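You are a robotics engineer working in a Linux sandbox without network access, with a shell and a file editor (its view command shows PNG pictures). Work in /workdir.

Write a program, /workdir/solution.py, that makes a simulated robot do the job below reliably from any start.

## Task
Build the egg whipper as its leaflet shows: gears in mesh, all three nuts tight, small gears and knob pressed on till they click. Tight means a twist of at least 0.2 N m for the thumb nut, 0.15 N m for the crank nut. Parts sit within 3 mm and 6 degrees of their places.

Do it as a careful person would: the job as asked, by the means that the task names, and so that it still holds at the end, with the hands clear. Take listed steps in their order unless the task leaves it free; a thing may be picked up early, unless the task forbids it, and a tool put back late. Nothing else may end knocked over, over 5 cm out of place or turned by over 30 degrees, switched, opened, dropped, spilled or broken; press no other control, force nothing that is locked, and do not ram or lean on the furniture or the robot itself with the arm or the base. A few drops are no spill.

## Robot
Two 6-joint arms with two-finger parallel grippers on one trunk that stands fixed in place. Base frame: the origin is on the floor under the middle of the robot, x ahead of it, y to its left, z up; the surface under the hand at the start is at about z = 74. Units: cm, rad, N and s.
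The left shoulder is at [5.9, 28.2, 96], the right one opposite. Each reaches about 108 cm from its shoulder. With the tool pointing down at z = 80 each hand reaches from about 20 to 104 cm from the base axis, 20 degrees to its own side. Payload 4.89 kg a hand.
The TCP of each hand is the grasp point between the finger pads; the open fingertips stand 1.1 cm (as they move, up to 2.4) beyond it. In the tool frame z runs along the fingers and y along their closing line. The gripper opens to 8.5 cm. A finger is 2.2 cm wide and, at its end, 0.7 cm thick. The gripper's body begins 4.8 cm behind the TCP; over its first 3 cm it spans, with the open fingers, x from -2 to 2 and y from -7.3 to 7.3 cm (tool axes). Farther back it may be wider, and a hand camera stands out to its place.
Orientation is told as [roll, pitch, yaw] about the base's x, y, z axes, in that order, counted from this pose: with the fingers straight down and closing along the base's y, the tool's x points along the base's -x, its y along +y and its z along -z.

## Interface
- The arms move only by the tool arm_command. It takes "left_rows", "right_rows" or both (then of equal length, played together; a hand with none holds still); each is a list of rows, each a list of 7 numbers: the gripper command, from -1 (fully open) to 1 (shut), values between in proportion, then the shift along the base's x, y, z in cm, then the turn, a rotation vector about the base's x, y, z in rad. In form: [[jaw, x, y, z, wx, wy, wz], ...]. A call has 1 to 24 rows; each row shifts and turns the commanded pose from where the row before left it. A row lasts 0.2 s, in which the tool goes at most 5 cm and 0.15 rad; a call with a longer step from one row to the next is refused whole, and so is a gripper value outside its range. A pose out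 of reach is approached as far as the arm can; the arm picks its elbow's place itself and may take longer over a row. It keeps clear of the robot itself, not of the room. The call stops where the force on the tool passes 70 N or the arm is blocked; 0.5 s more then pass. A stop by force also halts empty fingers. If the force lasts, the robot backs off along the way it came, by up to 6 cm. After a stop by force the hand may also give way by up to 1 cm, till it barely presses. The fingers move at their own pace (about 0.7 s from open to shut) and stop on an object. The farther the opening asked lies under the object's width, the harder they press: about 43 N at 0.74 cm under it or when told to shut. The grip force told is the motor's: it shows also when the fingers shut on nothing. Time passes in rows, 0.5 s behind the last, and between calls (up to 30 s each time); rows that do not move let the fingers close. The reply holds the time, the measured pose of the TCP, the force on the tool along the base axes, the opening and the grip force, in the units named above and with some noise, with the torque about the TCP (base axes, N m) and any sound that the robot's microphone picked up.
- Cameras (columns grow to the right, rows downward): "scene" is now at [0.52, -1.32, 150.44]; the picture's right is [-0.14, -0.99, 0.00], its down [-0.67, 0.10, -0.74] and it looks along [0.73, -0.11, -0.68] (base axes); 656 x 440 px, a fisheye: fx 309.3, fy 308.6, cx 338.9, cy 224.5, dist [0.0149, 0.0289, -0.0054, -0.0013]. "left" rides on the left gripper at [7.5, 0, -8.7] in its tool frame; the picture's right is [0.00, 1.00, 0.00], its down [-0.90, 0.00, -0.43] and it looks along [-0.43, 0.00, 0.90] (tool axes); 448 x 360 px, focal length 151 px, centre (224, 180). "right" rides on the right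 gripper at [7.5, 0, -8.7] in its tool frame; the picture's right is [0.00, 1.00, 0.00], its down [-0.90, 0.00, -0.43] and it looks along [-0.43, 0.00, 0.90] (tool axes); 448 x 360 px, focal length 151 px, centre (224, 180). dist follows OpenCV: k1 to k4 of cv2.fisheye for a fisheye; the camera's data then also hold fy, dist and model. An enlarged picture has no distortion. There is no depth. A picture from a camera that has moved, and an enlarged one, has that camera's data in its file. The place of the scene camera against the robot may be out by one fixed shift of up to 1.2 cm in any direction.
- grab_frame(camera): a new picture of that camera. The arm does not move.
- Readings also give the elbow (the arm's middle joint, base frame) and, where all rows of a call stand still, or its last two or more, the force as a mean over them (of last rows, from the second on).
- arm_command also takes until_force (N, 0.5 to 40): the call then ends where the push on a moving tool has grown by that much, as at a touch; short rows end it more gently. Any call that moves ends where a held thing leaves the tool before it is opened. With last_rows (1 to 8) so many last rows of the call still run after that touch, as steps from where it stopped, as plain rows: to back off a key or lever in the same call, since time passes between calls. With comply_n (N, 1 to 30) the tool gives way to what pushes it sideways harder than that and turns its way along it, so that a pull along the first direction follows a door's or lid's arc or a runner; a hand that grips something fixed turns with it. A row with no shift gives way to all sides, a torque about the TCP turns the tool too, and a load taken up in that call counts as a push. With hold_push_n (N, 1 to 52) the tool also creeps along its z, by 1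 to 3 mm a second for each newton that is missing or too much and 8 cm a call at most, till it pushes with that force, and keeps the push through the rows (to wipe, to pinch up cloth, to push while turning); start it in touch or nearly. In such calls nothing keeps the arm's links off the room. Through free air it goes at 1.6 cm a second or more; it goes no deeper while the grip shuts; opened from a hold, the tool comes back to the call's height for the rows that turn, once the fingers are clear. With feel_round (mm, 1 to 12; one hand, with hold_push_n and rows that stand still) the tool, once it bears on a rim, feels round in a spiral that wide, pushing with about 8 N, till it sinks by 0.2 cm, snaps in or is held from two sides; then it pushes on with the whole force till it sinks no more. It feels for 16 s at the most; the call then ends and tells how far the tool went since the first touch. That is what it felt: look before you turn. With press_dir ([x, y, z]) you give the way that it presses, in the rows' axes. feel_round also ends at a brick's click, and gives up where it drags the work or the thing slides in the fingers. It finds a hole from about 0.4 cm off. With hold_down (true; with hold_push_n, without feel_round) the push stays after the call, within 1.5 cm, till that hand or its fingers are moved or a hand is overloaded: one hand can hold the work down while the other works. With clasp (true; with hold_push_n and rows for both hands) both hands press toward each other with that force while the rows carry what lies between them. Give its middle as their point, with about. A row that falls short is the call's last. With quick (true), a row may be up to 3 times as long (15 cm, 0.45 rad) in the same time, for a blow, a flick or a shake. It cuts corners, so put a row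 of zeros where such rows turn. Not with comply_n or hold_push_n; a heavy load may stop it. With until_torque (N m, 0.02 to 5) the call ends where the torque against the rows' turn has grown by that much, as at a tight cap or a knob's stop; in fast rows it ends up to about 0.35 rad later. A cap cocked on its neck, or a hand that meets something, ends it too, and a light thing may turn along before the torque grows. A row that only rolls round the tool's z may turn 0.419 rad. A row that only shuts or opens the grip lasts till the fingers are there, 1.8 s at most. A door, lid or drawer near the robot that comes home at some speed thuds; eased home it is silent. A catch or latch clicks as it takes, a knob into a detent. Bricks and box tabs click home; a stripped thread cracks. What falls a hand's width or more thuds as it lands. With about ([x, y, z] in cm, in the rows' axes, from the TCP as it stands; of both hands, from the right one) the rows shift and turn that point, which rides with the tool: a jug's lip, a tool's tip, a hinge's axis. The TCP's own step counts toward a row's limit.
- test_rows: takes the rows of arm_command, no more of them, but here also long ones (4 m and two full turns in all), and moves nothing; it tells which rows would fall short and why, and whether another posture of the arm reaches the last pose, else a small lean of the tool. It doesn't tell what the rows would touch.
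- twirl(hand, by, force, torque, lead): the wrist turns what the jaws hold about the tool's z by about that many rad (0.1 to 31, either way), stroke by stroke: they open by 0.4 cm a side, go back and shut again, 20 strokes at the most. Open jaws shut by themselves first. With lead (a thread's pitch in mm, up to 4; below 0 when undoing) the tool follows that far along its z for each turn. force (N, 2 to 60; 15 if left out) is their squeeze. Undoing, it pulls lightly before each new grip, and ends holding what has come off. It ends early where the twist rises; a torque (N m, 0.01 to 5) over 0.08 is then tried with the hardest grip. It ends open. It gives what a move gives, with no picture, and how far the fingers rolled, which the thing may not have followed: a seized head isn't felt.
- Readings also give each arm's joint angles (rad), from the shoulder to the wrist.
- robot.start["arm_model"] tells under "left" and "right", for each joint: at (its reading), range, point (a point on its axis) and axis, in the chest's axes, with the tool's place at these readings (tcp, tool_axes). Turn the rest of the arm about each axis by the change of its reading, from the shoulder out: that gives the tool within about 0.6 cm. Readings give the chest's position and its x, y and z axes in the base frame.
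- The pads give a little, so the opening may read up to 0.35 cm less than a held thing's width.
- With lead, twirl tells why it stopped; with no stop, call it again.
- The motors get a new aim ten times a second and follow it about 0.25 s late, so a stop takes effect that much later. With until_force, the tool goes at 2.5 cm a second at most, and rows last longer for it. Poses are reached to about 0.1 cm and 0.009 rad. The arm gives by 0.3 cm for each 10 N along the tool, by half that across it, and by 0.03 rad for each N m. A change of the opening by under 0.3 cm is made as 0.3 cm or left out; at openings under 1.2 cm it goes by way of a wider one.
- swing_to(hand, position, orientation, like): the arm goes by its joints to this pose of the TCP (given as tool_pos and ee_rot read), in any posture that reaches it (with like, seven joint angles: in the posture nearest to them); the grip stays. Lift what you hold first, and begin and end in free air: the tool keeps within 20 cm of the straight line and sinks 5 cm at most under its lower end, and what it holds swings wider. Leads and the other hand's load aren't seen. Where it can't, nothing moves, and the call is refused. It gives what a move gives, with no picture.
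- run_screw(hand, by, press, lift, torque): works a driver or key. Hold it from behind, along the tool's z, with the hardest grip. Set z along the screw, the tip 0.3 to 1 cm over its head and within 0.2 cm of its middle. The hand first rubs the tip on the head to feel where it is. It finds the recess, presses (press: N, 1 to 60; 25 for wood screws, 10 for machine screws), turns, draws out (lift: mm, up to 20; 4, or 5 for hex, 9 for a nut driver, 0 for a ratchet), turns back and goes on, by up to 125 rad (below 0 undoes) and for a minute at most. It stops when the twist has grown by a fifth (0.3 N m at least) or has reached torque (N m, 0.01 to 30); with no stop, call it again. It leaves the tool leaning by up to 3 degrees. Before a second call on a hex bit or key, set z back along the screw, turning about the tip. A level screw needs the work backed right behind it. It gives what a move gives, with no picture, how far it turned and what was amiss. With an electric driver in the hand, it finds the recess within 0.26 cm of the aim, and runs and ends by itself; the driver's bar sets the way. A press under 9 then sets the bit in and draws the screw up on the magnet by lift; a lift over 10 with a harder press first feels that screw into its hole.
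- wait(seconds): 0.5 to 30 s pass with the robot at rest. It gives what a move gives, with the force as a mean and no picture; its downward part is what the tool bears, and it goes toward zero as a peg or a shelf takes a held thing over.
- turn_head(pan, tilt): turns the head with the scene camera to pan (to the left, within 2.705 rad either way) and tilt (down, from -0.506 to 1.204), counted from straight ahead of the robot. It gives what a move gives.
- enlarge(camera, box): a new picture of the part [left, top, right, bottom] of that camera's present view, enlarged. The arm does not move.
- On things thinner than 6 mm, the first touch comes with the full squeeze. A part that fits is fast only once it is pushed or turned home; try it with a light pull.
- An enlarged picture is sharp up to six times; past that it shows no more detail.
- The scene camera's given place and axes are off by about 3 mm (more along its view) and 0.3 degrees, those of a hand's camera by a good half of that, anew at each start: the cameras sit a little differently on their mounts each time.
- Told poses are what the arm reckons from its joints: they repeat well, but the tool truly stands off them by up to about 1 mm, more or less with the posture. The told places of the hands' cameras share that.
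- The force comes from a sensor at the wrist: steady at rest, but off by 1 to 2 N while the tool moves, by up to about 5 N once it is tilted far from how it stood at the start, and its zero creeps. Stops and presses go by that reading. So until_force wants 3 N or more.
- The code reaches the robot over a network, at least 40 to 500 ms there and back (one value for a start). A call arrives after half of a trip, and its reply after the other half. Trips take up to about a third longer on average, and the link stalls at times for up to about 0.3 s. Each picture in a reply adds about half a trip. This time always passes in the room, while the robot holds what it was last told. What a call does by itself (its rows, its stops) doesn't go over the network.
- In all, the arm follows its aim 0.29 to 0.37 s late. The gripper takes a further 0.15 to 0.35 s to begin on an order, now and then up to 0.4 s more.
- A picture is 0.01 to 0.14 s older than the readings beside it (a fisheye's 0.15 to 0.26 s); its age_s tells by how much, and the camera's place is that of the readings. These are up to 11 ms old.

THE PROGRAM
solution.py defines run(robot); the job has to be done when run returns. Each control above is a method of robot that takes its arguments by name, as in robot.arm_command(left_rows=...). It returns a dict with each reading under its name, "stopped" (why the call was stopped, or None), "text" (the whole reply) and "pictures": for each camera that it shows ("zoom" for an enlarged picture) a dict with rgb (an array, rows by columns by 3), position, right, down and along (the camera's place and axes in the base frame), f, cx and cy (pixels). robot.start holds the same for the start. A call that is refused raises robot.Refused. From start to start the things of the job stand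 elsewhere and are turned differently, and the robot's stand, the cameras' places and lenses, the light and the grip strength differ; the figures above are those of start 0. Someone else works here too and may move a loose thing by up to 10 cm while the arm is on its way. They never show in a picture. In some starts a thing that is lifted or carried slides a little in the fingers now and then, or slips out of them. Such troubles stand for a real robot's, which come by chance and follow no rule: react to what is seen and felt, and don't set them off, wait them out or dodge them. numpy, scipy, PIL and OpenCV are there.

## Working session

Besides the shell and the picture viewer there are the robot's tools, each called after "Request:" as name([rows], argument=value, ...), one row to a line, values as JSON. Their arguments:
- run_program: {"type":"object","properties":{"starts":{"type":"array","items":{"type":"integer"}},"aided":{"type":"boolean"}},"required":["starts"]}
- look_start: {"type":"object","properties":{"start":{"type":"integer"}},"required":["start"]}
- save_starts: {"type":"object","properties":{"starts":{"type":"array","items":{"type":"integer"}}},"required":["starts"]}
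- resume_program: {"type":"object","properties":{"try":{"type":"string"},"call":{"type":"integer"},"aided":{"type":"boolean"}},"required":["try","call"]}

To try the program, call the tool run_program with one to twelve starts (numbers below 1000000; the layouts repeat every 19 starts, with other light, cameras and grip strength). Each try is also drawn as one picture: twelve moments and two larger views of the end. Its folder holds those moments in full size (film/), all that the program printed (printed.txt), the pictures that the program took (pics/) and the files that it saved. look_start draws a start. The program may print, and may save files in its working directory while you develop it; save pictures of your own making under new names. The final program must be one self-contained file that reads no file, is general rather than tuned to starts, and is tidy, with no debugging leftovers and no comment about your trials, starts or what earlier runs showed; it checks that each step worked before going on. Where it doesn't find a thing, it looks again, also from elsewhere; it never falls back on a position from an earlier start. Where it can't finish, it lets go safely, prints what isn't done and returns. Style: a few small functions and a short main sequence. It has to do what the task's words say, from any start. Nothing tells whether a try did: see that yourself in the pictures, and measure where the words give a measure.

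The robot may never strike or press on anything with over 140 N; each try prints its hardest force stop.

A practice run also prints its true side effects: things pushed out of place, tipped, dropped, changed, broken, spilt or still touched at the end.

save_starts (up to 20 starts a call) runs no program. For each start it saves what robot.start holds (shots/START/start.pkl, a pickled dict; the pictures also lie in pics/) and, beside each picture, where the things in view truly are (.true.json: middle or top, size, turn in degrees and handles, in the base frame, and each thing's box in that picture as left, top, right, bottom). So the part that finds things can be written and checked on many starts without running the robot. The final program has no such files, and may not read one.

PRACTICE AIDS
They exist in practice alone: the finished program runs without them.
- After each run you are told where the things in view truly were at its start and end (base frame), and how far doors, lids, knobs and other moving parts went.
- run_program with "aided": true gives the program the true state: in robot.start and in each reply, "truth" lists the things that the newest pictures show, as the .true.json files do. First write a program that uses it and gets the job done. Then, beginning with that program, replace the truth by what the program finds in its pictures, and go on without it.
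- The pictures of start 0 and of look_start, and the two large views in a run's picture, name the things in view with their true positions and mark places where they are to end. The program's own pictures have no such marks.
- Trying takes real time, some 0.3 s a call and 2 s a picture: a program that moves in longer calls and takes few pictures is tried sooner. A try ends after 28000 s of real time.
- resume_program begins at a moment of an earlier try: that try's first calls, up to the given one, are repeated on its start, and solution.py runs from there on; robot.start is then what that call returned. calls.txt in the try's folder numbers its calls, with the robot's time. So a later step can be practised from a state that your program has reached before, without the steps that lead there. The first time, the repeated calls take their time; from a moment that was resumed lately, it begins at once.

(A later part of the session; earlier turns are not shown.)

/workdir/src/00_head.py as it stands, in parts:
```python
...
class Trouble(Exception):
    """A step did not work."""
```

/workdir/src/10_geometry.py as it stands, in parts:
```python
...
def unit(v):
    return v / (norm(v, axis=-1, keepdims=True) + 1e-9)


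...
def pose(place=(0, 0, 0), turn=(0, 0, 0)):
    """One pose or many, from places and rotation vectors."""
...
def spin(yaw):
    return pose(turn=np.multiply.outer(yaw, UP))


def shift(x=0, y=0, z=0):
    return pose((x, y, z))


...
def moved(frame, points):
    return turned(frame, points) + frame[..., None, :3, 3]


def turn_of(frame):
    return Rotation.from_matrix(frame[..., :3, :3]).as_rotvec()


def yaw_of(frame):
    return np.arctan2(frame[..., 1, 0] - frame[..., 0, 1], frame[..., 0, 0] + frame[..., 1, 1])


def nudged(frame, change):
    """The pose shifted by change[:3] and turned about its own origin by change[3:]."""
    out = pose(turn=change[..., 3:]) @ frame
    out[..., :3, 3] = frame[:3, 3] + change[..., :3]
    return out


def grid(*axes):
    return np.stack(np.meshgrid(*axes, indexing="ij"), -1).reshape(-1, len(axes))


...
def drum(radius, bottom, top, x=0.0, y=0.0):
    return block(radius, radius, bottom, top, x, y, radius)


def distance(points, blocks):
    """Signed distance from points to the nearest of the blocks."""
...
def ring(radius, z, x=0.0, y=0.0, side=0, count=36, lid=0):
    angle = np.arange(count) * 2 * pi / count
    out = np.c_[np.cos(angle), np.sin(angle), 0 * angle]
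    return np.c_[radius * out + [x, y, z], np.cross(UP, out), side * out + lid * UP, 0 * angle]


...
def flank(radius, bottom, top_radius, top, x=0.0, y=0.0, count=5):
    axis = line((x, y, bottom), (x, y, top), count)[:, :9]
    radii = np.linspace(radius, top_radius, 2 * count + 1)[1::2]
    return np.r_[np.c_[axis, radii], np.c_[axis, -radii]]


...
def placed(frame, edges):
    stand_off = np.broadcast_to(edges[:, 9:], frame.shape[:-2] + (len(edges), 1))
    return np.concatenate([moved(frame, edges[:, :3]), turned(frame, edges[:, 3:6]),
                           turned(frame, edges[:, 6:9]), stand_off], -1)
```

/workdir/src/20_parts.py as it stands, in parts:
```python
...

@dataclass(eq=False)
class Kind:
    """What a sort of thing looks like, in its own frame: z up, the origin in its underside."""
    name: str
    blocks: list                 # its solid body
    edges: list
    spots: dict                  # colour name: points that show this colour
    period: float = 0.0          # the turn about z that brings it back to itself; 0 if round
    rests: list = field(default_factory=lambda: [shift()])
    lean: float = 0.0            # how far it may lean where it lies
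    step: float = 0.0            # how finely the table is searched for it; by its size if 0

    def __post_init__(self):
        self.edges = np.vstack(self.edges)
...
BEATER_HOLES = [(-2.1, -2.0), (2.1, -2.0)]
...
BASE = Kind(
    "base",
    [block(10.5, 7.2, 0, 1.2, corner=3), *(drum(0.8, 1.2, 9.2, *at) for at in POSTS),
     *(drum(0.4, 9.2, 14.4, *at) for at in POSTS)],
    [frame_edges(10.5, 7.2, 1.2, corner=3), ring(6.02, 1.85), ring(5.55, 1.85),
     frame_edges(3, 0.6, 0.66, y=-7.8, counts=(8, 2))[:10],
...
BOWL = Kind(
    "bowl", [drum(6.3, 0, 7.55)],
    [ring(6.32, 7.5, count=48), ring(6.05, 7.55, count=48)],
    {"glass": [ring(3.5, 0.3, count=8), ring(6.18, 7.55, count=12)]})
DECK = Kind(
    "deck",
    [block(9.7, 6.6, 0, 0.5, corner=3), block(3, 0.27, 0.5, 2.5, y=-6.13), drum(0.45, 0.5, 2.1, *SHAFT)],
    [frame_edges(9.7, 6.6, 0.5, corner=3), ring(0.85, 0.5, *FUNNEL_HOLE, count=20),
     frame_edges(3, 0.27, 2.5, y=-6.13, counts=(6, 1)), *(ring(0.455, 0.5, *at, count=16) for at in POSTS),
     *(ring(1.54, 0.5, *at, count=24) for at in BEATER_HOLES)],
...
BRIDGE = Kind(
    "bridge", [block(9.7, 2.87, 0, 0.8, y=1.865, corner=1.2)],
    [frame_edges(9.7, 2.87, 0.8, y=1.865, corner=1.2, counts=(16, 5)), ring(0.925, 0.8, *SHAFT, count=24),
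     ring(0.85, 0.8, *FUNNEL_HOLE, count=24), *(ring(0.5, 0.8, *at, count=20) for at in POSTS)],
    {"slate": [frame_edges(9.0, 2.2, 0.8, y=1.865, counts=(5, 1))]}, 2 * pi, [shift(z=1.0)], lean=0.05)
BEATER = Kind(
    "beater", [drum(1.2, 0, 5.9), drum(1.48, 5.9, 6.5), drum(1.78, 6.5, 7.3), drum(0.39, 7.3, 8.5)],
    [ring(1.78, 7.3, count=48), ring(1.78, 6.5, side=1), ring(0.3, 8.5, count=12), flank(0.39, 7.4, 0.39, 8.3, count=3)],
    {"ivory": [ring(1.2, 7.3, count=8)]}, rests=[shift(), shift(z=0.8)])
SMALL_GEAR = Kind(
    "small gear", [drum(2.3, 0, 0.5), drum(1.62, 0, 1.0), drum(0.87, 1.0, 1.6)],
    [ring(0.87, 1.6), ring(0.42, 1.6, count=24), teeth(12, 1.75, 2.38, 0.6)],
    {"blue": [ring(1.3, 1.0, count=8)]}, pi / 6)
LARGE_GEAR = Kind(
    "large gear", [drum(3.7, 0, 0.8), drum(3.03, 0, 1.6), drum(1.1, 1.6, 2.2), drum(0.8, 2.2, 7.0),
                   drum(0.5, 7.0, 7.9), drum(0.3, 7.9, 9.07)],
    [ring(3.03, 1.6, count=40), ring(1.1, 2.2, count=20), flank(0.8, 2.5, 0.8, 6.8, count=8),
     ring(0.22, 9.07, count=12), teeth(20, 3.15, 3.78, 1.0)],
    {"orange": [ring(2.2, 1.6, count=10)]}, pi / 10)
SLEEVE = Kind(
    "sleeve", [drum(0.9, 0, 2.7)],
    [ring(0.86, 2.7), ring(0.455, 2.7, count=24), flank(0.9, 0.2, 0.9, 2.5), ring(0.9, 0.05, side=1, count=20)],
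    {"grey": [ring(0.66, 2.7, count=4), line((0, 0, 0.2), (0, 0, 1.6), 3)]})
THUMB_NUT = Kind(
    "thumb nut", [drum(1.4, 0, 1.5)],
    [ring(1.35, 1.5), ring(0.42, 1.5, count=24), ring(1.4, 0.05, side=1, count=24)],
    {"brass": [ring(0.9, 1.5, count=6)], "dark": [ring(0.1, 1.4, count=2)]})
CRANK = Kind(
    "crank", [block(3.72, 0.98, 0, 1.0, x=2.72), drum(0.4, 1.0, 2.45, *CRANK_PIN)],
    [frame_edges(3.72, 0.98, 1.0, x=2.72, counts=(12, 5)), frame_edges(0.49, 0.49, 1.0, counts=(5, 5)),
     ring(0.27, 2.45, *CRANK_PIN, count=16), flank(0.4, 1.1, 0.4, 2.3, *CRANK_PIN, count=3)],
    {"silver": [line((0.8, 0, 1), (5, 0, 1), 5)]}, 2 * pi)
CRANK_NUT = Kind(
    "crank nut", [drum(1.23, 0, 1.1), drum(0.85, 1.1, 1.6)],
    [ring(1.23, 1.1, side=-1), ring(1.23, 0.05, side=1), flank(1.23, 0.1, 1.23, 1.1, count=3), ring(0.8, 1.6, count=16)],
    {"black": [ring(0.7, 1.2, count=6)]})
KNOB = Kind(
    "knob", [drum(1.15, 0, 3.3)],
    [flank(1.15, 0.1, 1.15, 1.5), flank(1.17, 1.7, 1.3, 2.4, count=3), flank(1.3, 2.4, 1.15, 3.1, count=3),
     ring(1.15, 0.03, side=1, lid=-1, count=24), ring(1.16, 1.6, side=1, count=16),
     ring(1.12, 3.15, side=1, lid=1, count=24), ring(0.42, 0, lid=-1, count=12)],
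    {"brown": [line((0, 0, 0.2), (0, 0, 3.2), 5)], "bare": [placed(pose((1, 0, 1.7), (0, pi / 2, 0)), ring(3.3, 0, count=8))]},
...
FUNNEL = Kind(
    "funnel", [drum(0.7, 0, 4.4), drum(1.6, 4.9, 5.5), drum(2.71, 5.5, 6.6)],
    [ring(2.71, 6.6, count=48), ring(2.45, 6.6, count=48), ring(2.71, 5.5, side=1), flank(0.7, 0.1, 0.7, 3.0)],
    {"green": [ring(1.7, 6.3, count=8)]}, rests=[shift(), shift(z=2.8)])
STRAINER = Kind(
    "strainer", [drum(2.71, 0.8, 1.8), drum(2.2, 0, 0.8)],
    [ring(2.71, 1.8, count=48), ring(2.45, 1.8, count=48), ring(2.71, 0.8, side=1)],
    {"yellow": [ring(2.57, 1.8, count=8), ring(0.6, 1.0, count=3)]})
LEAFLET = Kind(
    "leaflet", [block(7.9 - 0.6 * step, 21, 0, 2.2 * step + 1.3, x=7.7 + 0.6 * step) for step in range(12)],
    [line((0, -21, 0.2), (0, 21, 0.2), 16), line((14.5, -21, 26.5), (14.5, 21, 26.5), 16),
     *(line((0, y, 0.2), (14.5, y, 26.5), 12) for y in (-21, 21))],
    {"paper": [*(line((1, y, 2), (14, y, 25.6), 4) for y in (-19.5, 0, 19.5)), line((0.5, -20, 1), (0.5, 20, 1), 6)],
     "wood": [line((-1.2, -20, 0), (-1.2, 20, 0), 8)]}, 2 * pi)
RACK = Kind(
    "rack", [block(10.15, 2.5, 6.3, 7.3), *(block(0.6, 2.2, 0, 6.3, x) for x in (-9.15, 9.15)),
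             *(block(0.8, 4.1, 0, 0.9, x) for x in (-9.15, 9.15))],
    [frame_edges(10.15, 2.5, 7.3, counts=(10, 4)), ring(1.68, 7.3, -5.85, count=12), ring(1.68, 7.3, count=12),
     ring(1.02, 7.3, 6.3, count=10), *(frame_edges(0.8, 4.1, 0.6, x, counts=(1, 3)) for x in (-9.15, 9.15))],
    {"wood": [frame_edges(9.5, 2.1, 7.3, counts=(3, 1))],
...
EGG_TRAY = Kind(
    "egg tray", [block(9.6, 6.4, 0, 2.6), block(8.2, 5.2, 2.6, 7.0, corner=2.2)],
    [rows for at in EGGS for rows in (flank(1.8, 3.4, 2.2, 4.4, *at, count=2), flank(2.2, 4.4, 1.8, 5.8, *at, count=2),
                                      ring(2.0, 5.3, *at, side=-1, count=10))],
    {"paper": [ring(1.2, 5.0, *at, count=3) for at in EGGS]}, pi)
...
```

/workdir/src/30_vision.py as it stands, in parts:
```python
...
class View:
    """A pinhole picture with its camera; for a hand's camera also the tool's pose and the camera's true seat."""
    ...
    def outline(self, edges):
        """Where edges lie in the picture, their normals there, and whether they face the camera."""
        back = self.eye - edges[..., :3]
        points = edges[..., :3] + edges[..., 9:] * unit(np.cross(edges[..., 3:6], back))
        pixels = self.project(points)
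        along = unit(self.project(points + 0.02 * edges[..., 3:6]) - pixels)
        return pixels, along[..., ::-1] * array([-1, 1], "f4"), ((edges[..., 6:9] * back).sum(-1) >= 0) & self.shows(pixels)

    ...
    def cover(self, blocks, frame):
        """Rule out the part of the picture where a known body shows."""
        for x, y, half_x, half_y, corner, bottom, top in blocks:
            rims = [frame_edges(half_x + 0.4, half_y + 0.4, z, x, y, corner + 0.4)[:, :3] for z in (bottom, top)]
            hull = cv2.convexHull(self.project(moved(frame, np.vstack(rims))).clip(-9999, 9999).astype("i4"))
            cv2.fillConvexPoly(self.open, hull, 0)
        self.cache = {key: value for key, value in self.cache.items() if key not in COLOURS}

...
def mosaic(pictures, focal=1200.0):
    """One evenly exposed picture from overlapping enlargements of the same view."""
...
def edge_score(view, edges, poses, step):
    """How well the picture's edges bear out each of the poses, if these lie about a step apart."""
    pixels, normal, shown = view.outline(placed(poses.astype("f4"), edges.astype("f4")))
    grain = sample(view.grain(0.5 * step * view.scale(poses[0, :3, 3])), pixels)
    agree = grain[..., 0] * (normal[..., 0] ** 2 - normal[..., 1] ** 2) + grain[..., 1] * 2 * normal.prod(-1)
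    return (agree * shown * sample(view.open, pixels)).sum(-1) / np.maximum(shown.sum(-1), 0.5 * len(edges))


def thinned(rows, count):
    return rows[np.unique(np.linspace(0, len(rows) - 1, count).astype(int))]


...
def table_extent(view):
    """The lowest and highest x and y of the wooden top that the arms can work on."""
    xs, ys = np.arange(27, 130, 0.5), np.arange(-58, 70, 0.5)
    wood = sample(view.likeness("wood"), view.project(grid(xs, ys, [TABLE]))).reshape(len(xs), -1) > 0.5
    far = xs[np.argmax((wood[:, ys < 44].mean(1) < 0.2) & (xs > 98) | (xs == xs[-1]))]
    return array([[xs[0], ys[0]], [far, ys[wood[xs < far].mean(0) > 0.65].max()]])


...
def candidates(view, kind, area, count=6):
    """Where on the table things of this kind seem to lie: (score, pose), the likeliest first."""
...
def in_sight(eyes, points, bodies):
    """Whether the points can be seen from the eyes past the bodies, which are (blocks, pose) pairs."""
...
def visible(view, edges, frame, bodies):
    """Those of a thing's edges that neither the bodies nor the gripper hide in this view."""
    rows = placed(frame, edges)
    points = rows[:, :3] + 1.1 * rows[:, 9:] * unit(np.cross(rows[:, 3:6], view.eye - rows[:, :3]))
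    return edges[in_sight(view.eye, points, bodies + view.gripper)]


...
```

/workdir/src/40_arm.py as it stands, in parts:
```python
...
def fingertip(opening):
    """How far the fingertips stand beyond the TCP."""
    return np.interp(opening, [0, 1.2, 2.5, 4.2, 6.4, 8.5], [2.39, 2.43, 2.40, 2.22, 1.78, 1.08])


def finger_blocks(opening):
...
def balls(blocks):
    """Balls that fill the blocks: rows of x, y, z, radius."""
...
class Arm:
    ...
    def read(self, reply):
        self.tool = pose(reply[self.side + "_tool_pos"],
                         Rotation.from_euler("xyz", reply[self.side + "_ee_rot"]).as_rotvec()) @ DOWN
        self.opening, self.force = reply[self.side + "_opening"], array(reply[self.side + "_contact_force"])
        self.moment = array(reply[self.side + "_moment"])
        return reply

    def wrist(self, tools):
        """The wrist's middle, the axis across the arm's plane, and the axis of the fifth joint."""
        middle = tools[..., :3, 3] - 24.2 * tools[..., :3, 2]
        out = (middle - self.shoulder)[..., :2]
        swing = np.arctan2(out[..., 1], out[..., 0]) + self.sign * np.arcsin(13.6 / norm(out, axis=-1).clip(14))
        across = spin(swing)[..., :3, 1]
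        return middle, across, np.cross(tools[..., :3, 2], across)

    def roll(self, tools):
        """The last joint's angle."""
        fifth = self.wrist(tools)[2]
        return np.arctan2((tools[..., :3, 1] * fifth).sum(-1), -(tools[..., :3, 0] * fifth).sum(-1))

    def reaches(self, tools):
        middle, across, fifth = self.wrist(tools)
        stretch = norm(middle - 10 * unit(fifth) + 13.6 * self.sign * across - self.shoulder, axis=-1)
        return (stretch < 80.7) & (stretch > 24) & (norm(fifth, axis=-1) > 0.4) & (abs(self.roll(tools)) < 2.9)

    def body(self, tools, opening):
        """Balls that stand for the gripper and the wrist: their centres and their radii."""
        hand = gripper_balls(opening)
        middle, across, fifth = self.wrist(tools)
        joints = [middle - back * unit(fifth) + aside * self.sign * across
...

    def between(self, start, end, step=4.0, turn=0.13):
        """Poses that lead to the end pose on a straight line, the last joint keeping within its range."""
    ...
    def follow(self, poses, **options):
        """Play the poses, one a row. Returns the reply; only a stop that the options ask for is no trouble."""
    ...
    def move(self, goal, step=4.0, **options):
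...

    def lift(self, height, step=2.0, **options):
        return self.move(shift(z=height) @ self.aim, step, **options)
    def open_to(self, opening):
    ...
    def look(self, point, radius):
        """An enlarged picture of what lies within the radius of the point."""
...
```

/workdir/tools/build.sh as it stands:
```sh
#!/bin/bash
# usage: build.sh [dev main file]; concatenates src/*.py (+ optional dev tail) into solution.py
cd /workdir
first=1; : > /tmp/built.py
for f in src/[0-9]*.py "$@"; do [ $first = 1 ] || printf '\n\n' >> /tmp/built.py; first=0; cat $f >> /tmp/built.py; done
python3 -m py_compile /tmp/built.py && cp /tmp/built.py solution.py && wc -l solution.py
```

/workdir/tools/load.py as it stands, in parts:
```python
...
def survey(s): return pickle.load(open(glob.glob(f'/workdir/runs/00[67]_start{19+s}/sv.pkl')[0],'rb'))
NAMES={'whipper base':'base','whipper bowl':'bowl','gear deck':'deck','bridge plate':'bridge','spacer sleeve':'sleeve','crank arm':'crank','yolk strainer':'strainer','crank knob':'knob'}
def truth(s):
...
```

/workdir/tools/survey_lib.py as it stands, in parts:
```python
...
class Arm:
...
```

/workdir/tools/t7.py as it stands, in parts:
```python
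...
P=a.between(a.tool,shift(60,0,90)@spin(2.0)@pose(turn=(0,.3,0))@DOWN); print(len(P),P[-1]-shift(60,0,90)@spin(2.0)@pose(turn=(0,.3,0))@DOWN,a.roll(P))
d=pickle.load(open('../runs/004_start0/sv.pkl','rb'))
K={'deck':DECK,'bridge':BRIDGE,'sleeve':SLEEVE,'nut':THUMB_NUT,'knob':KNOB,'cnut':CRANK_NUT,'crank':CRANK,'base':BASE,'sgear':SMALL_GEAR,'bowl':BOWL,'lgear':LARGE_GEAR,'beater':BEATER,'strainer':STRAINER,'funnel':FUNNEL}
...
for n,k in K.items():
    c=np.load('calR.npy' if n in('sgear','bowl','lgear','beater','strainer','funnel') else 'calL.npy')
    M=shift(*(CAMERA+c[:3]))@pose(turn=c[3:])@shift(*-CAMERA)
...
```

View /tmp/a.png

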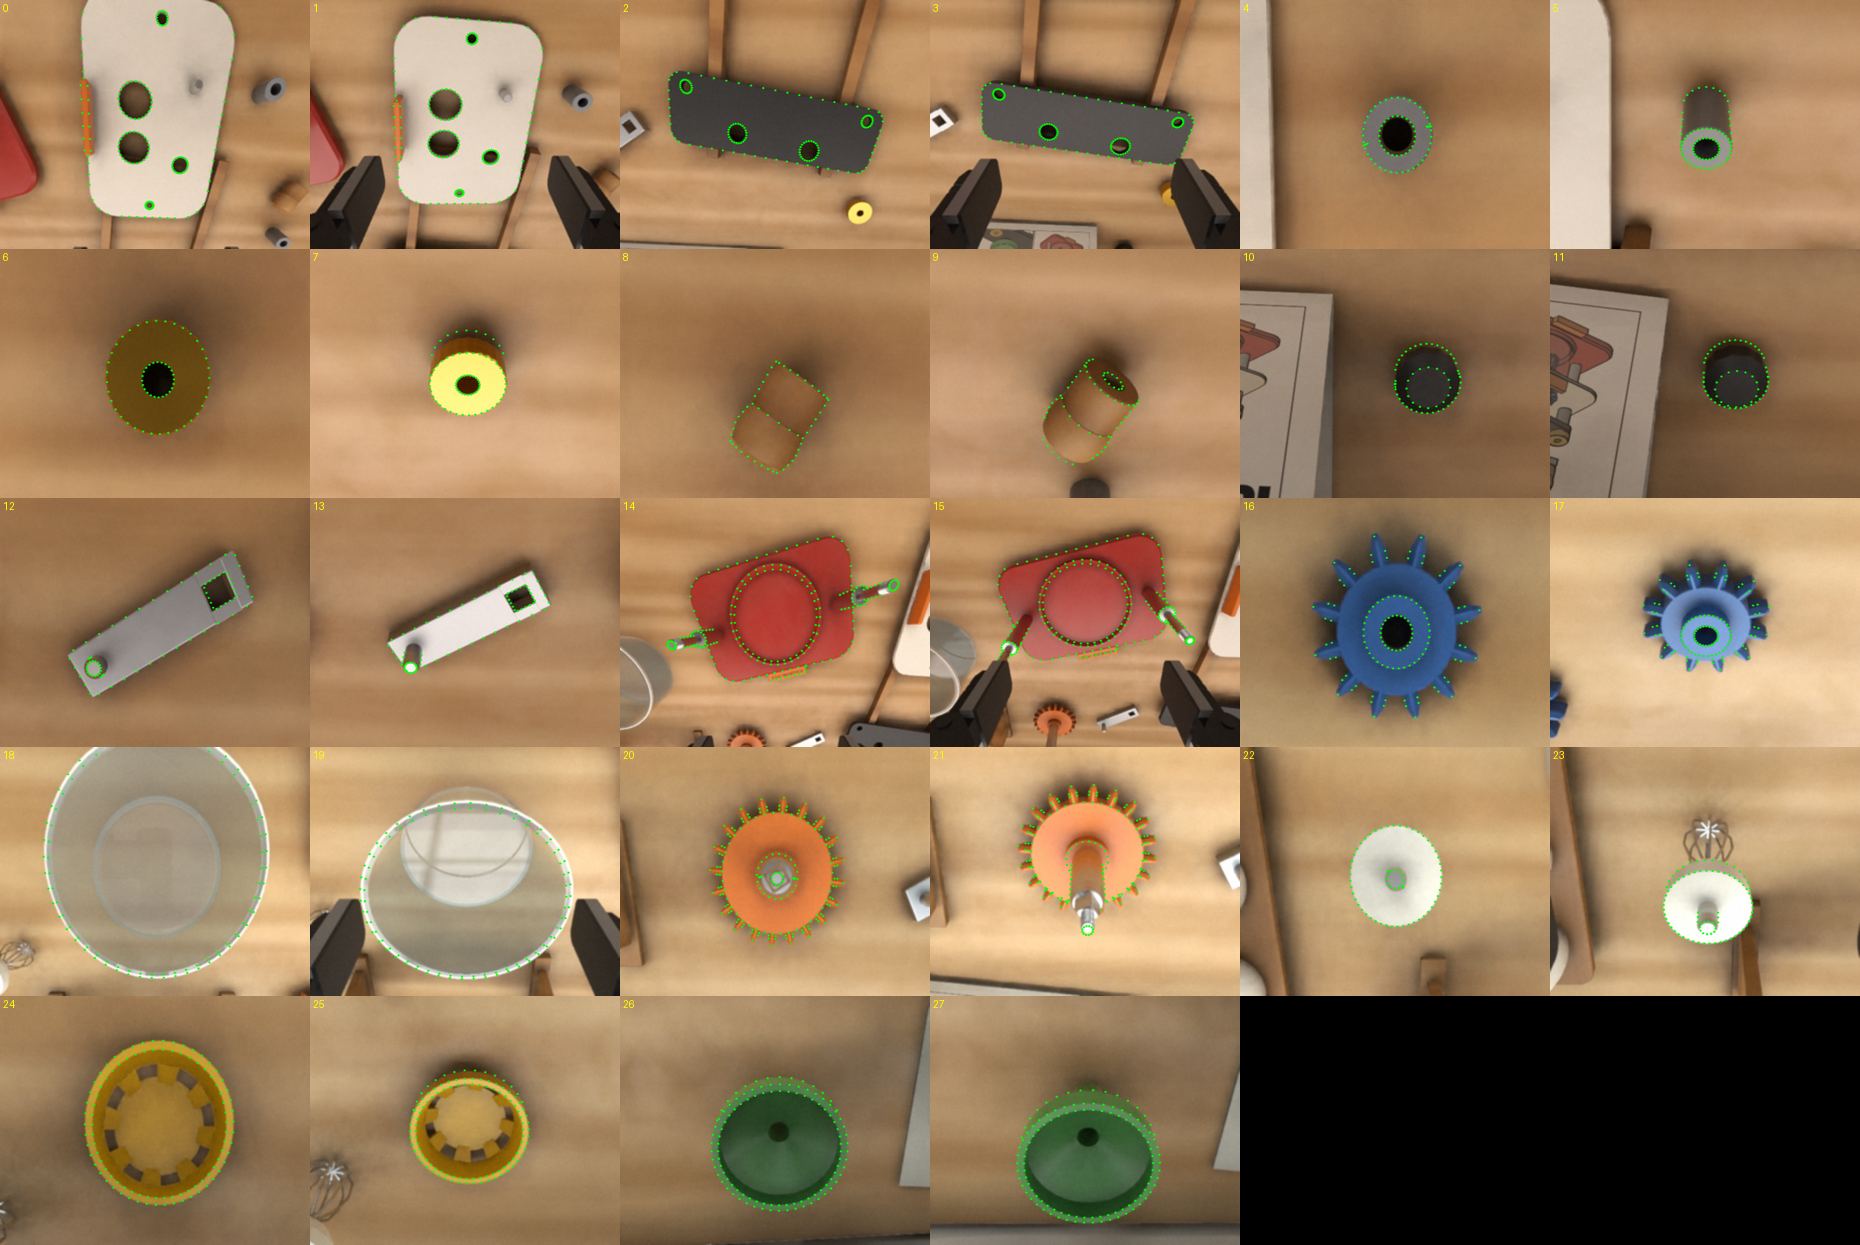

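```bash
cd /workdir && cat > /tmp/t8.py <<'EOF'
from load import *
d=pickle.load(open('../runs/004_start0/sv.pkl','rb'))
def views(n,right):
    c=np.load('calR.npy' if right else 'calL.npy'); M=shift(*(CAMERA+c[:3]))@pose(turn=c[3:])@shift(*-CAMERA); vs=[]
    for i in range(4):
        p=d[n,i]; T=shift(*p['p']); T[:3,:3]=p['R']; vs.append(View(p,T,M,finger_blocks(8.5)))
    return vs
def scan(vs,F,make,A,B):
    S=array([[sum(edge_score(v,make(a,b),F[None],.02)[0] for v in vs) for b in B] for a in A])
    m=(S==cv2.dilate(S,np.ones((5,5)))); I=np.argwhere(m); I=I[np.argsort(-S[m])][:4]
    print('   ',[(round(float(A[i]),2),round(float(B[j]),2),round(float(S[i,j]),2)) for i,j in I])
r=np.arange
vs=views('bowl',1); F=shift(57.49,-26.98,74.02)
print('bowl bottom');scan(vs,F,lambda a,b:ring(a,b),r(4.5,5.8,.03),r(-.2,1,.05))
print('bowl rim');scan(vs,F,lambda a,b:ring(a,b),r(5.8,6.6,.02),r(7,7.9,.03))
vs=views('lgear',1); F=shift(71.52,-10.14,74.02)
print('lg body');scan(vs,F,lambda a,b:ring(a,b),r(2.8,3.3,.02),r(.8,2.2,.03))
print('lg hub');scan(vs,F,lambda a,b:ring(a,b),r(.9,1.3,.02),r(1.8,2.8,.03))
print('lg top');scan(vs,F,lambda a,b:ring(a,b),r(.1,.9,.02),r(6.5,9.4,.03))
vs=views('nut',0); F=shift(42.252,40.79,74.0)
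print('nut');scan(vs[1:],F,lambda a,b:ring(a,b,side=1),r(1.2,1.5,.01),r(-.1,.6,.02)); scan(vs,F,lambda a,b:ring(a,b),r(1.2,1.5,.01),r(1.2,1.7,.02)); scan(vs,F,lambda a,b:ring(a,b),r(.3,.6,.01),r(1.2,1.7,.02))
vs=views('sleeve',0); F=shift(44.99,29.95,74.0)
print('sleeve');scan(vs[1:],F,lambda a,b:ring(a,b,side=1),r(.7,1.1,.01),r(-.1,.6,.02)); scan(vs,F,lambda a,b:ring(a,b),r(.3,1,.01),r(2.5,2.9,.02))
vs=views('beater',1); F=shift(64.04,-39.68,74.0)
print('beater');scan(vs,F,lambda a,b:ring(a,b),r(1.6,1.9,.01),r(6.2,7.6,.02)); scan(vs,F,lambda a,b:ring(a,b),r(.1,.5,.01),r(8.1,8.8,.02));scan(vs[1:],F,lambda a,b:ring(a,b,side=1),r(1.6,1.9,.01),r(6.2,6.9,.02))
vs=views('cnut',0); F=shift(89.084,22.624,74.0)
print('cnut');scan(vs[1:],F,lambda a,b:ring(a,b,side=1),r(1,1.4,.01),r(-.1,.6,.02));scan(vs[1:],F,lambda a,b:ring(a,b,side=-1),r(1,1.4,.01),r(.8,1.6,.02)); scan(vs,F,lambda a,b:ring(a,b),r(.5,1,.01),r(1.3,1.8,.02))
vs=views('strainer',1); F=shift(82.8,-34.35,74.0)
print('strainer');scan(vs,F,lambda a,b:ring(a,b),r(2.2,2.9,.01),r(1.5,2.1,.02));scan(vs[1:],F,lambda a,b:ring(a,b,side=1),r(2.,2.9,.02),r(-.1,1.3,.03))
vs=views('funnel',1); F=shift(95.615,-29.365,74.0)
print('funnel');scan(vs,F,lambda a,b:ring(a,b),r(2.2,2.9,.01),r(6.2,6.9,.02));scan(vs[1:],F,lambda a,b:ring(a,b,side=1),r(2.,2.9,.02),r(5,6,.03)); scan(vs,F,lambda a,b:ring(a,b),r(.3,.9,.02),r(3.5,5,.03))
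EOF
cp /tmp/t8.py tools/t8.py; cd tools && python3 t8.py
```

```text
bowl bottom
    [(5.43, 0.35, 1.99), (5.07, 0.45, 1.32)]
bowl rim
    [(6.3, 7.63, 3.71)]
lg body
    [(3.02, 1.7, 2.25)]
lg hub
    [(1.0, 1.8, 1.69), (0.9, 2.22, 1.52), (0.9, 2.46, 1.52), (1.24, 1.8, 1.17)]
lg top
    [(0.2, 9.08, 3.26), (0.7, 7.04, 2.16), (0.42, 7.97, 1.59), (0.66, 7.46, 1.57)]
nut
    [(1.37, 0.48, 2.14), (1.3, -0.1, 1.38), (1.2, 0.56, 0.21)]
    [(1.36, 1.48, 3.24)]
    [(0.42, 1.48, 4.12)]
sleeve
    [(0.88, 0.0, 2.11), (0.87, 0.58, 0.45)]
    [(0.45, 2.7, 4.15), (0.88, 2.68, 3.27)]
beater
    [(1.78, 7.28, 3.73), (1.85, 6.74, 1.84)]
    [(0.4, 8.4, 2.12), (0.29, 8.56, 1.84), (0.41, 8.1, 1.7), (0.1, 8.1, -0.16)]
    [(1.61, 6.9, 1.67), (1.75, 6.48, 1.22)]
cnut
    [(1.22, 0.44, 1.79), (1.14, -0.1, 1.42), (1.0, 0.58, 1.07)]
    [(1.21, 1.16, 2.91), (1.0, 1.16, 0.88)]
    [(0.8, 1.54, 2.97), (0.99, 1.58, 1.12)]
strainer
    [(2.43, 1.84, 3.9), (2.71, 1.84, 3.87), (2.62, 1.5, 2.31)]
    [(2.68, 0.89, 2.25), (2.24, 1.28, 2.07), (2.56, 1.28, 1.88), (2.32, 0.68, 1.71)]
funnel
    [(2.42, 6.72, 3.6), (2.69, 6.74, 2.79), (2.59, 6.44, 2.26), (2.76, 6.2, 1.87)]
    [(2.64, 5.6, 1.4), (2.3, 5.84, 1.0), (2.12, 5.99, 0.97), (2.88, 5.0, 0.06)]
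    [(0.44, 4.52, 3.67), (0.84, 3.68, 0.58), (0.84, 4.79, -0.16), (0.9, 4.25, -0.21)]
```

```bash
cd /workdir && python3 - <<'EOF'
s=open('src/20_parts.py').read()
def rep(a,b):
    global s
    assert a in s,a
    s=s.replace(a,b)
rep("[ring(6.32, 7.5, count=48), ring(6.05, 7.55, count=48)]","[ring(6.3, 7.6, count=60), ring(5.43, 0.35, count=30)]")
rep('''"bowl", [drum(6.3, 0, 7.55)]''','''"bowl", [drum(5.5, 0, 0.2), *(drum(0.7, 0, 7.5, *at) for at in ring(5.7, 0, count=20)[:, :2])]''')
rep("[ring(3.03, 1.6, count=40), ring(1.1, 2.2, count=20),","[ring(3.02, 1.7, count=40), ring(0.7, 7.04, count=20),")
rep("ring(0.22, 9.07, count=12)","ring(0.2, 9.08, count=16)")
rep("[ring(1.35, 1.5), ring(0.42, 1.5, count=24), ring(1.4, 0.05, side=1, count=24)]","[ring(1.36, 1.5), ring(0.42, 1.5, count=24), ring(1.37, 0.48, side=1, count=24)]")
rep('"thumb nut", [drum(1.4, 0, 1.5)]','"thumb nut", [drum(1.37, 0.45, 1.5), drum(0.9, 0, 0.45)]')
rep("[ring(0.86, 2.7), ring(0.455, 2.7, count=24), flank(0.9, 0.2, 0.9, 2.5), ring(0.9, 0.05, side=1, count=20)]","[ring(0.88, 2.7), ring(0.45, 2.7, count=24), flank(0.9, 0.2, 0.9, 2.5), ring(0.88, 0, side=1, count=20)]")
rep('"sleeve", [drum(0.9, 0, 2.7)]','"sleeve", [drum(0.88, 0, 2.7)]')
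rep("ring(0.3, 8.5, count=12), flank","ring(0.29, 8.55, count=12), flank")
rep("[ring(1.23, 1.1, side=-1), ring(1.23, 0.05, side=1), flank(1.23, 0.1, 1.23, 1.1, count=3), ring(0.8, 1.6, count=16)]","[ring(1.21, 1.16, side=-1), ring(1.22, 0.44, side=1), flank(1.22, 0.5, 1.22, 1.1, count=2), ring(0.8, 1.56, count=16)]")
rep("[drum(1.23, 0, 1.1), drum(0.85, 1.1, 1.6)]","[drum(1.21, 0.44, 1.16), drum(0.8, 0, 1.56)]")
rep("[ring(2.71, 6.6, count=48), ring(2.45, 6.6, count=48), ring(2.71, 5.5, side=1),","[ring(2.7, 6.68, count=48), ring(2.43, 6.68, count=48), ring(2.66, 5.6, side=1),")
rep("drum(2.71, 5.5, 6.6)]","drum(2.68, 5.6, 6.68)]")
rep("[ring(2.71, 1.8, count=48), ring(2.45, 1.8, count=48), ring(2.71, 0.8, side=1)]","[ring(2.71, 1.83, count=48), ring(2.43, 1.83, count=48), ring(2.68, 0.89, side=1)]")
rep("[drum(2.71, 0.8, 1.8), drum(2.2, 0, 0.8)]","[drum(2.69, 0.9, 1.83), drum(2.2, 0, 0.9)]")
rep('''@dataclass(eq=False)
class Kind:''','''@dataclass
class Grip:
    """How the fingers take a thing, in its own frame."""
    point: tuple                 # the middle between the pads
    width: float
    below: float                 # how far the fingertips reach below that point
    yaws: tuple = tuple(np.arange(24) * pi / 12)
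    pitches: tuple = (0, -0.2, 0.2, -0.35, 0.35, -0.5, 0.5)
    lean: float = 0.0            # the slope of the faces that the pads lie on


@dataclass(eq=False)
class Kind:''')
s+='''
ACROSS = (0, pi)
GRIPS = {
    BOWL: Grip((0, 6.0, 6.6), 0.3, 1.0, pitches=(0,), lean=-0.09),
    DECK: Grip((0, -6.13, 1.7), 0.54, 0.9, ACROSS, (0,)),
    BEATER: Grip((0, 0, 7.0), 3.56, 0.38),
    SMALL_GEAR: Grip((0, 0, 1.4), 1.74, 0.3, pitches=(0, -0.2, 0.2, -0.3, 0.3)),
    LARGE_GEAR: Grip((0, 0, 5.8), 1.6, 1.2),
    SLEEVE: Grip((0, 0, 2.3), 1.8, 0.7),
    BRIDGE: Grip((1.0, 1.865, 0.5), 5.74, 0.45, ACROSS, (0,)),
    THUMB_NUT: Grip((0, 0, 1.0), 2.76, 0.7),
    CRANK: Grip((2.4, 0, 0.7), 1.96, 0.5, ACROSS),
    CRANK_NUT: Grip((0, 0, 0.85), 2.44, 0.6),
    KNOB: Grip((0, 0, 2.3), 2.6, 1.0, pitches=(0, -0.55, 0.55, -0.8, 0.8, -1.0, 1.0)),
    FUNNEL: Grip((0, 0, 6.3), 5.4, 0.7),
    STRAINER: Grip((0, 0, 1.5), 5.4, 0.52)}
'''
open('src/20_parts.py','w').write(s)
EOF
cat > src/50_bench.py <<'EOF'
# ---------------------------------------------------------------- the bench and the way over it

@dataclass(eq=False)
class Thing:
    kind: Kind
    pose: np.ndarray
    mounted: bool = False


class Bench:
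    """The robot, and what is known to stand on the table."""

    def __init__(self, robot):
        self.robot, self.things, self.area = robot, [], None
        self.arms = [Arm(robot, "left"), Arm(robot, "right")]

    def all(self, kind, mounted=False):
        return [thing for thing in self.things if thing.kind is kind and thing.mounted == mounted]

    @property
    def base(self):
        return self.all(BASE, mounted=True)[0]

    def bodies(self, near, reach, skip=None):
        """The solid bodies within reach of the points, but for the thing to skip and what the hands hold."""
        skipped = [skip] + [arm.load for arm in self.arms]
        return [(thing.kind.blocks, thing.pose) for thing in self.things if thing not in skipped
                and norm(near[..., :2] - thing.pose[:2, 3], axis=-1).min() < reach + thing.kind.radius]

    def gaps(self, arm, tools, opening, skip=None, carried=False):
        """For each pose of the tool, how far each ball of the arm (and its load) keeps from the room."""
        centres, radii = arm.body(tools, opening)
        if carried and arm.load:
            load = balls(arm.load.kind.blocks)
            centres, radii = np.concatenate([centres, moved(tools @ arm.hold, load[:, :3])], -2), np.r_[radii, load[:, 3]]
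        gaps = np.minimum(centres[..., 2] - TABLE, self.area[1, 0] - centres[..., 0] if self.area is not None else 99)
        for blocks, frame in self.bodies(centres, 8, skip):
            gaps = np.minimum(gaps, distance(moved(inv(frame), centres), blocks))
        return gaps - radii

    def clearance(self, arm, tools):
        return self.gaps(arm, tools, arm.opening, carried=True).min(-1)

    def route(self, arm, goal):
        """The shortest of some plain routes that keeps clear of everything."""
        ends = array([arm.aim, goal])
        needed = min(2.0, self.clearance(arm, ends).min() - 0.15)
        inward = unit((arm.shoulder - ends[:, :3, 3]) * [1, 1, 0])
        plans = [[]]
        for height, backs in itertools.product(TABLE + array([8, 12, 16, 20, 24, 28, 33, 39]), itertools.product((0, 6, 15), repeat=2)):
            plans.append([pose(back * way + UP * max(height - end[2, 3], 0)) @ end for end, way, back in zip(ends, inward, backs)])
        for plan in sorted(plans, key=lambda plan: norm(np.diff(array([ends[0], *plan, goal])[:, :3, 3], axis=0), axis=1).sum()):
            legs = [leg for leg in zip([ends[0], *plan], [*plan, goal]) if norm(leg[1] - leg[0]) > 1e-6] or [ends]
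            poses = np.concatenate([arm.between(*leg, step=1.5) for leg in legs])
            if arm.reaches(poses[:-1]).all() and self.clearance(arm, poses).min() > needed:
                return np.concatenate([arm.between(*leg) for leg in legs])
        raise Trouble(f"the {arm.side} arm finds no clear way")

    def travel(self, arm, goal):
        for other in self.arms:
            if other is not arm and not other.load:
                self.park(other)
        arm.follow(self.route(arm, goal))

    def park(self, arm):
        if norm(arm.aim - arm.rest) > 1:
            arm.follow(self.route(arm, arm.rest))

    def vantage(self, arm, tool, points, skip=None):
        """A clear pose near the tool's from which the camera sees the points, as nearly from above as may be."""
        middle = points.mean(0)
        above = (middle - moved(tool, CAMERA[None])[0]) * [1, 1, 0]
        steps = np.arange(-12, 12.1, 2.0)
        tools = pose(grid(steps, steps, [3, 5, 7.5, 10, 14, 19]) + above) @ tool
        eyes = moved(tools, CAMERA[None])[:, 0]
        costs = norm(eyes[:, :2] - middle[:2], axis=1) / (eyes[:, 2] - middle[2]).clip(1) + 0.02 * (eyes[:, 2] - middle[2])
        good = arm.reaches(tools) & (self.clearance(arm, tools) > 1.5)
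        if not good.any():
            raise Trouble(f"the {arm.side} camera cannot get a view")
        tools, eyes, costs = tools[good], eyes[good], costs[good]
        bodies = self.bodies(middle, 12, skip) + [(finger_blocks(arm.opening), tools)]
        if arm.load:
            bodies.append((arm.load.kind.blocks, tools @ arm.hold))
        return tools[(costs - 2 * in_sight(eyes, points, bodies).mean(-1)).argmin()]

    def hiding(self, view, thing):
        """The bodies that may hide the thing in this view."""
        held = [(arm.load.kind.blocks, arm.tool @ arm.hold) for arm in self.arms if arm.load not in (None, thing)]
        return self.bodies(thing.pose[:3, 3], thing.kind.radius + 10, thing) + held


# ---------------------------------------------------------------- finding things

def overview(bench):
    """The whole table from the head's camera, with both arms out of the way."""
    for arm in bench.arms:
        bench.park(arm)
    bench.robot.turn_head(pan=0, tilt=0.8)
    boxes = [[u - 72, v - 72, u + 72, v + 72] for u in (338, 225, 455) for v in (275, 175)]
    return View(mosaic([bench.robot.enlarge(camera="scene", box=box)["pictures"]["zoom"] for box in boxes]))


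def survey(bench):
    view = overview(bench)
    bench.area = table_extent(view)
    for kind in SEARCH_ORDER:
        found = candidates(view, kind, bench.area)
        if found and found[0][0] > LEAST_SCORE.get(kind, 0.3):
            bench.things.append(Thing(kind, found[0][1], mounted=kind is BASE))
            view.cover(kind.blocks, found[0][1])


def calibrate(bench, arm):
    """Learn how the hand's camera truly sits, from views of the base at several turns of the wrist."""
    base, views = bench.base, []
    middle = base.pose[:3, 3] + 5 * UP
    for yaw in (-2.2, -0.7, 0.8, 2.3):
        tool = shift(*middle[:2], TABLE + 24) @ DOWN
        bench.travel(arm, tool @ spin(yaw - arm.roll(tool)))
        views.append(arm.look(middle, 13))
    _, frame = candidates(views[0], BASE, middle[:2] + array([[-4, -4], [4, 4]]))[0]
    frame, _ = refine(views, BASE, frame, (0.5, 0.5, 0.2, 0.003, 0.003, 0.05), [])

    def mount(x):
        return pose(CAMERA + x[6:9], x[9:]) @ pose(-CAMERA)

    edges = [visible(view, BASE.edges, frame, [(BASE.blocks, frame)]) for view in views]
    frame[2, 3] = TABLE
    x, support = fit(views, edges, lambda x, view: view.tool @ inv(view.tool @ mount(x)) @ nudged(frame, x[:6]),
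                     array([0.5, 0.5, 0.01, 0.002, 0.002, 0.05, 0.3, 0.3, 0.3, 0.006, 0.006, 0.006]), window=0.6)
    if support < 0.6:
        raise Trouble(f"the {arm.side} camera does not see the base well")
    arm.mount, base.pose = mount(x), nudged(frame, x[:6])
EOF
cat >> src/20_parts.py <<'EOF'

SEARCH_ORDER = [BASE, DECK, BRIDGE, LARGE_GEAR, SMALL_GEAR, SMALL_GEAR, FUNNEL, BOWL, EGG_TRAY, BEATER, BEATER, LEAFLET,
                STRAINER, CRANK, THUMB_NUT, THUMB_NUT, SLEEVE, SLEEVE, CRANK_NUT, RACK, KNOB]
LEAST_SCORE = {LARGE_GEAR: 0.2, BEATER: 0.6, CRANK: 0.5, THUMB_NUT: 0.6, SLEEVE: 0.5, CRANK_NUT: 0.55, RACK: 0.2}
EOF
cat > src/60_hands.py <<'EOF'
# ---------------------------------------------------------------- picking up and putting down

def grasps(thing):
    """The poses of the tool that would grip the thing where it lies, one list for each pitch."""
    grip, frame = GRIPS[thing.kind], thing.pose
    if frame[2, 2] > 0.7:
        frames, below = frame @ spin(grip.yaws) @ pose(grip.point, (grip.lean, 0, 0)), grip.below
        if thing.kind.period > pi:
            frames = frame @ pose(grip.point) @ spin(grip.yaws)
    else:
        point = moved(frame, array([grip.point]))[0]
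        frames = pose(point) @ spin(np.arctan2(frame[1, 2], frame[0, 2]) + array(ACROSS))
        below = min(point[2] - TABLE - 0.2, 1.5)
    out = []
    for pitch in grip.pitches:
        sine = np.sin(pitch)
        aside = np.clip(1.4 * sine, -0.45, 0.45)
        depth = (below - (1.1 - abs(aside)) * abs(sine)) / np.cos(pitch)
        out.append(frames @ pose(turn=(0, pitch, 0)) @ DOWN @ shift(aside, 0, depth - fingertip(grip.width)))
    return out


def awkwardness(bench, arm, tools, opening, thing):
    """How tight each pose of the tool is for the arm; infinite where it cannot be taken."""
    gaps = bench.gaps(arm, tools, opening, skip=thing)
    cost = np.log1p(np.exp(-gaps / 0.8).sum(-1)) + 0.03 * arm.roll(tools) ** 2 + 2.5 * (1 + tools[:, 2, 2]) ** 0.5
    able = arm.reaches(tools) & arm.reaches(shift(z=6) @ tools) & (gaps.min(-1) > -0.1) & (tools[:, 2, 2] < -0.45)
    return np.where(able, cost, np.inf)


def choose_grasp(bench, thing, seats, arms, upright=False):
    """The best arm, grasp and seat for the thing; None if no grasp serves both where it lies and where it goes."""
    width, plans = GRIPS[thing.kind].width, []
    for arm, tools in itertools.product(arms, grasps(thing)):
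        costs = awkwardness(bench, arm, tools, width + 1.3, thing) + 0.04 * abs(tools[:, 1, 3] - arm.shoulder[1])
        costs += 0.1 * norm((tools - arm.aim)[:, :3, :3], axis=(1, 2))
        for i in np.argsort(costs)[:2]:
            there = seats @ inv(thing.pose) @ tools[i]
            if np.isfinite(costs[i]) and not (upright and there[0, 2, 2] > -0.998):
                totals = costs[i] + awkwardness(bench, arm, there, width + 0.8, thing)
                plans.append((totals.min(), arm, tools[i], seats[totals.argmin()]))
    best = min(plans, key=lambda plan: plan[0], default=(np.inf,))
    return best[1:] if np.isfinite(best[0]) else None


def middle_of(thing):
    return moved(thing.pose, thing.kind.middle[None])[0]


def resting_spread(kind):
    return array([0.2, 0.2, 0.1 + 8 * kind.lean, 0.004 + kind.lean, 0.004 + kind.lean, 0.08])


def inspect(bench, arm, thing, tool):
    """Look down on a loose thing and measure it; returns the view."""
    kind = thing.kind
    bench.travel(arm, bench.vantage(arm, tool, moved(thing.pose, thinned(kind.edges, 16)[:, :3]), thing))
    for reach in (3.5, 13):
        found = candidates(arm.look(middle_of(thing), kind.span + reach), kind, thing.pose[:2, 3] + array([[-1], [1]]) * (reach + 2), 4)
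        if found:
            guess = Thing(kind, found[0][1])
            view = arm.look(middle_of(guess), kind.span + 0.7)
            frame, support = refine([view], kind, guess.pose, resting_spread(kind), bench.hiding(view, thing))
            if support > 0.55:
                thing.pose = frame
                return view
    raise Trouble(f"the {kind.name} is not where it was")


def feel_down(arm, depth, force=4.0, step=0.25):
    """Go down by the depth, or until something is touched; returns how much of the way is left."""
    goal = arm.aim[2, 3] - depth
    reply = arm.lift(-depth, step, until_force=force)
    return arm.tool[2, 3] - goal if reply["stopped"] else 0.0


def check_hold(bench, arm, spread=(0.03, 0.03, 0.03, 0.01, 0.01, 0.01)):
    """Measure how the load sits in the fingers; it may have slid."""
    thing, before = arm.load, arm.tool @ arm.hold
    if abs(arm.opening - GRIPS[thing.kind].width + 0.1) > 0.35:
        raise Trouble(f"the {thing.kind.name} is not in the fingers")
    thing.pose = before
    view = arm.look(middle_of(thing), thing.kind.span + 1.2)
    thing.pose, support = refine([view], thing.kind, before, spread, [])
    if support < 0.6:
        thing.pose, support = refine([view], thing.kind, before, (0.6, 0.6, 0.8, 0.2, 0.2, 0.2), [])
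    if support < 0.5:
        raise Trouble(f"the {thing.kind.name} has shifted in the fingers")
    arm.hold = inv(arm.tool) @ thing.pose


def pick(bench, thing, seats, upright=False):
    """Take the thing up so that it can go to one of the seats; returns the arm and that seat."""
    kind, grip = thing.kind, GRIPS[thing.kind]
    arm, tool, _ = choose_grasp(bench, thing, seats, bench.arms, upright)
    arm.jaw = 1 - 2 * min(grip.width + 1.4, WIDE_OPEN) / WIDE_OPEN
    first = inspect(bench, arm, thing, tool)
    arm, tool, seat = choose_grasp(bench, thing, seats, [arm], upright)
    bench.travel(arm, shift(z=grip.below + 2.5) @ tool)
    view = arm.look(middle_of(thing), kind.span + 0.7)
    hold = inv(tool) @ thing.pose
    thing.pose, support = refine([first, view], kind, thing.pose, resting_spread(kind) / 2, bench.hiding(view, thing))
    if support < 0.55:
        raise Trouble(f"the {kind.name} has moved")
    tool = thing.pose @ inv(hold)
    arm.move(shift(z=grip.below + 1.5) @ tool)
    if feel_down(arm, grip.below + 1.5, 5.0, 0.4) > 0.2:
        raise Trouble(f"the fingers met something beside the {kind.name}")
    hold = inv(arm.tool) @ thing.pose
    arm.open_to(0)
    arm.load, arm.hold = thing, hold
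    arm.lift(3.0, 0.7)
    check_hold(bench, arm, (0.05, 0.05, 0.05, 0.02, 0.02, 0.03))
    return arm, seat
EOF
cat > tools/dev.py <<'EOF'
# ======== development harness (not part of the final program)
import pickle as _pk, time as _tm, os as _os, sys as _sys
np.set_printoptions(precision=3, suppress=True, linewidth=170)
class _Robot:
    def __init__(s, r): s._r, s.n, s.start, s.Refused = r, 0, r.start, r.Refused
    def __getattr__(s, name):
        f = getattr(s._r, name)
        def call(**k):
            out = f(**k); s.n += 1; s.t = out.get('time')
            side = 'left' if 'left_rows' in k or k.get('hand') == 'left' else 'right'
            opts = {a: b for a, b in k.items() if not a.endswith('_rows')}
            first = out['text'].split('\n')
            sound = [l for l in first if 'sound' in l.lower() or 'heard' in l.lower()]
            if name in ('arm_command', 'twirl', 'wait') and (opts or out['stopped'] or sound or name != 'arm_command'):
                log('  #%d %s %s z=%.2f F=%s M=%s open=%.2f %s %s' % (s.n, name[:5], opts, out[side + '_tool_pos'][2], np.round(out[side + '_contact_force'], 1), np.round(out[side + '_moment'], 2), out[side + '_opening'], (out['stopped'] or '')[:70], sound or ''))
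            s.last = out
            return out
        return call
_LOG = open('log.txt', 'w')
def log(*a): print(*a, file=_LOG, flush=True)
_N = [0]
def _draw(views, kind, frame, edges, tag):
    for v in views[-1:]:
        im = v.rgb.clip(0, 255).astype('u1').copy(); uv, n, ok = v.outline(placed(frame, visible(v, edges, frame, [(kind.blocks, frame)])))
        for a in uv[ok]: cv2.circle(im, tuple(int(x) for x in a * 16), 14, (0, 255, 0), -1, cv2.LINE_AA, 4)
        cv2.putText(im, tag, (3, 14), 0, .5, (255, 0, 255), 1); cv2.imwrite('v%03d.jpg' % _N[0], im[..., ::-1])
_refine = refine
def refine(views, kind, frame, spread, bodies, edges=None):
    F, sup = _refine(views, kind, frame, spread, bodies, edges); _N[0] += 1
    log('  v%03d fit %s n=%d sup=%.2f at %s d=%s tilt=%s dyaw=%.3f' % (_N[0], kind.name, len(views), sup, F[:3, 3], (F - frame)[:3, 3], F[:2, 2], turn_of(F @ inv(frame))[2]))
    _draw(views, kind, F, kind.edges if edges is None else edges, '%d %s %.2f' % (_N[0], kind.name, sup))
    if _KEEP: _pk.dump(([(v.rgb.clip(0,255).astype('u1'), v.eye, v.axes, v.focal, v.centre, v.tool, v.gripper) for v in views], kind.name, frame, spread, bodies, F), open('f%03d.pkl' % _N[0], 'wb'))
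    return F, sup
_KEEP = True
_KINDS = {k.name: k for k in SEARCH_ORDER}
def save_state(b, name):
    st = dict(things=[(t.kind.name, t.pose, t.mounted) for t in b.things], area=b.area, call=b.robot.n + _BASECALL[0],
              arms=[(a.mount, a.jaw, a.aim, b.things.index(a.load) if a.load else None, a.hold) for a in b.arms])
    _pk.dump(st, open('state_%s.pkl' % name, 'wb')); log('== %s done: call %d t=%s real=%.0f' % (name, st['call'], b.robot.t, _tm.time() - _T0))
_BASECALL = [0]; _T0 = _tm.time()
def load_state(b, path):
    st = _pk.load(open(path, 'rb')); b.things = [Thing(_KINDS[n], p, m) for n, p, m in st['things']]; b.area = st['area']; _BASECALL[0] = st['call']
    for a, (m, j, aim, l, h) in zip(b.arms, st['arms']): a.mount, a.jaw, a.aim, a.load, a.hold = m, j, aim, None if l is None else b.things[l], h
EOF
cat > tools/m1.py <<'EOF'
def put(bench, arm, seat, entry):
    thing=arm.load
    bench.travel(arm, shift(z=entry+1.0) @ seat @ inv(arm.hold))
    check_hold(bench, arm)
    arm.move(shift(z=entry+.6) @ seat @ inv(arm.hold))
    left=feel_down(arm, entry+.6+.6)
    log('left',left-.6, 'part z', (arm.tool@arm.hold)[2,3]-TABLE)
    thing.pose=arm.tool@arm.hold
    arm.open_to(GRIPS[thing.kind].width+1.0); arm.load=None; thing.mounted=True
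    arm.lift(4)
    v=arm.look(middle_of(thing),thing.kind.span+1)
    thing.pose,_=refine([v],thing.kind,thing.pose,(.2,.2,.2,.03,.03,.03),bench.hiding(v,thing))
    log('in base',(inv(bench.base.pose)@thing.pose)[:3,3])
def run(robot):
    bench=Bench(_Robot(robot))
    survey(bench)
    for t in bench.things: log(t.kind.name,t.pose[:3,3])
    for arm in bench.arms:
        calibrate(bench,arm); log('mount',moved(arm.mount,CAMERA[None])-CAMERA,turn_of(arm.mount),bench.base.pose[:3,3],yaw_of(bench.base.pose))
    save_state(bench,'cal')
    W=bench.base.pose; ALL=spin(np.arange(24)*pi/12)
    arm,seat=pick(bench,bench.all(BOWL)[0],W@shift(z=1.2)@ALL); put(bench,arm,seat,13.2)
    save_state(bench,'bowl')
    arm,seat=pick(bench,bench.all(DECK)[0],W@shift(z=9.2)[None]); put(bench,arm,seat,5.2)
    save_state(bench,'deck')
    for at in BEATER_HOLES:
        arm,seat=pick(bench,bench.all(BEATER)[0],W@shift(*at,3.2)@ALL); put(bench,arm,seat,6.5)
    save_state(bench,'beaters')
EOF
tools/build.sh tools/dev.py tools/m1.py
```

```text
1044 solution.py
```

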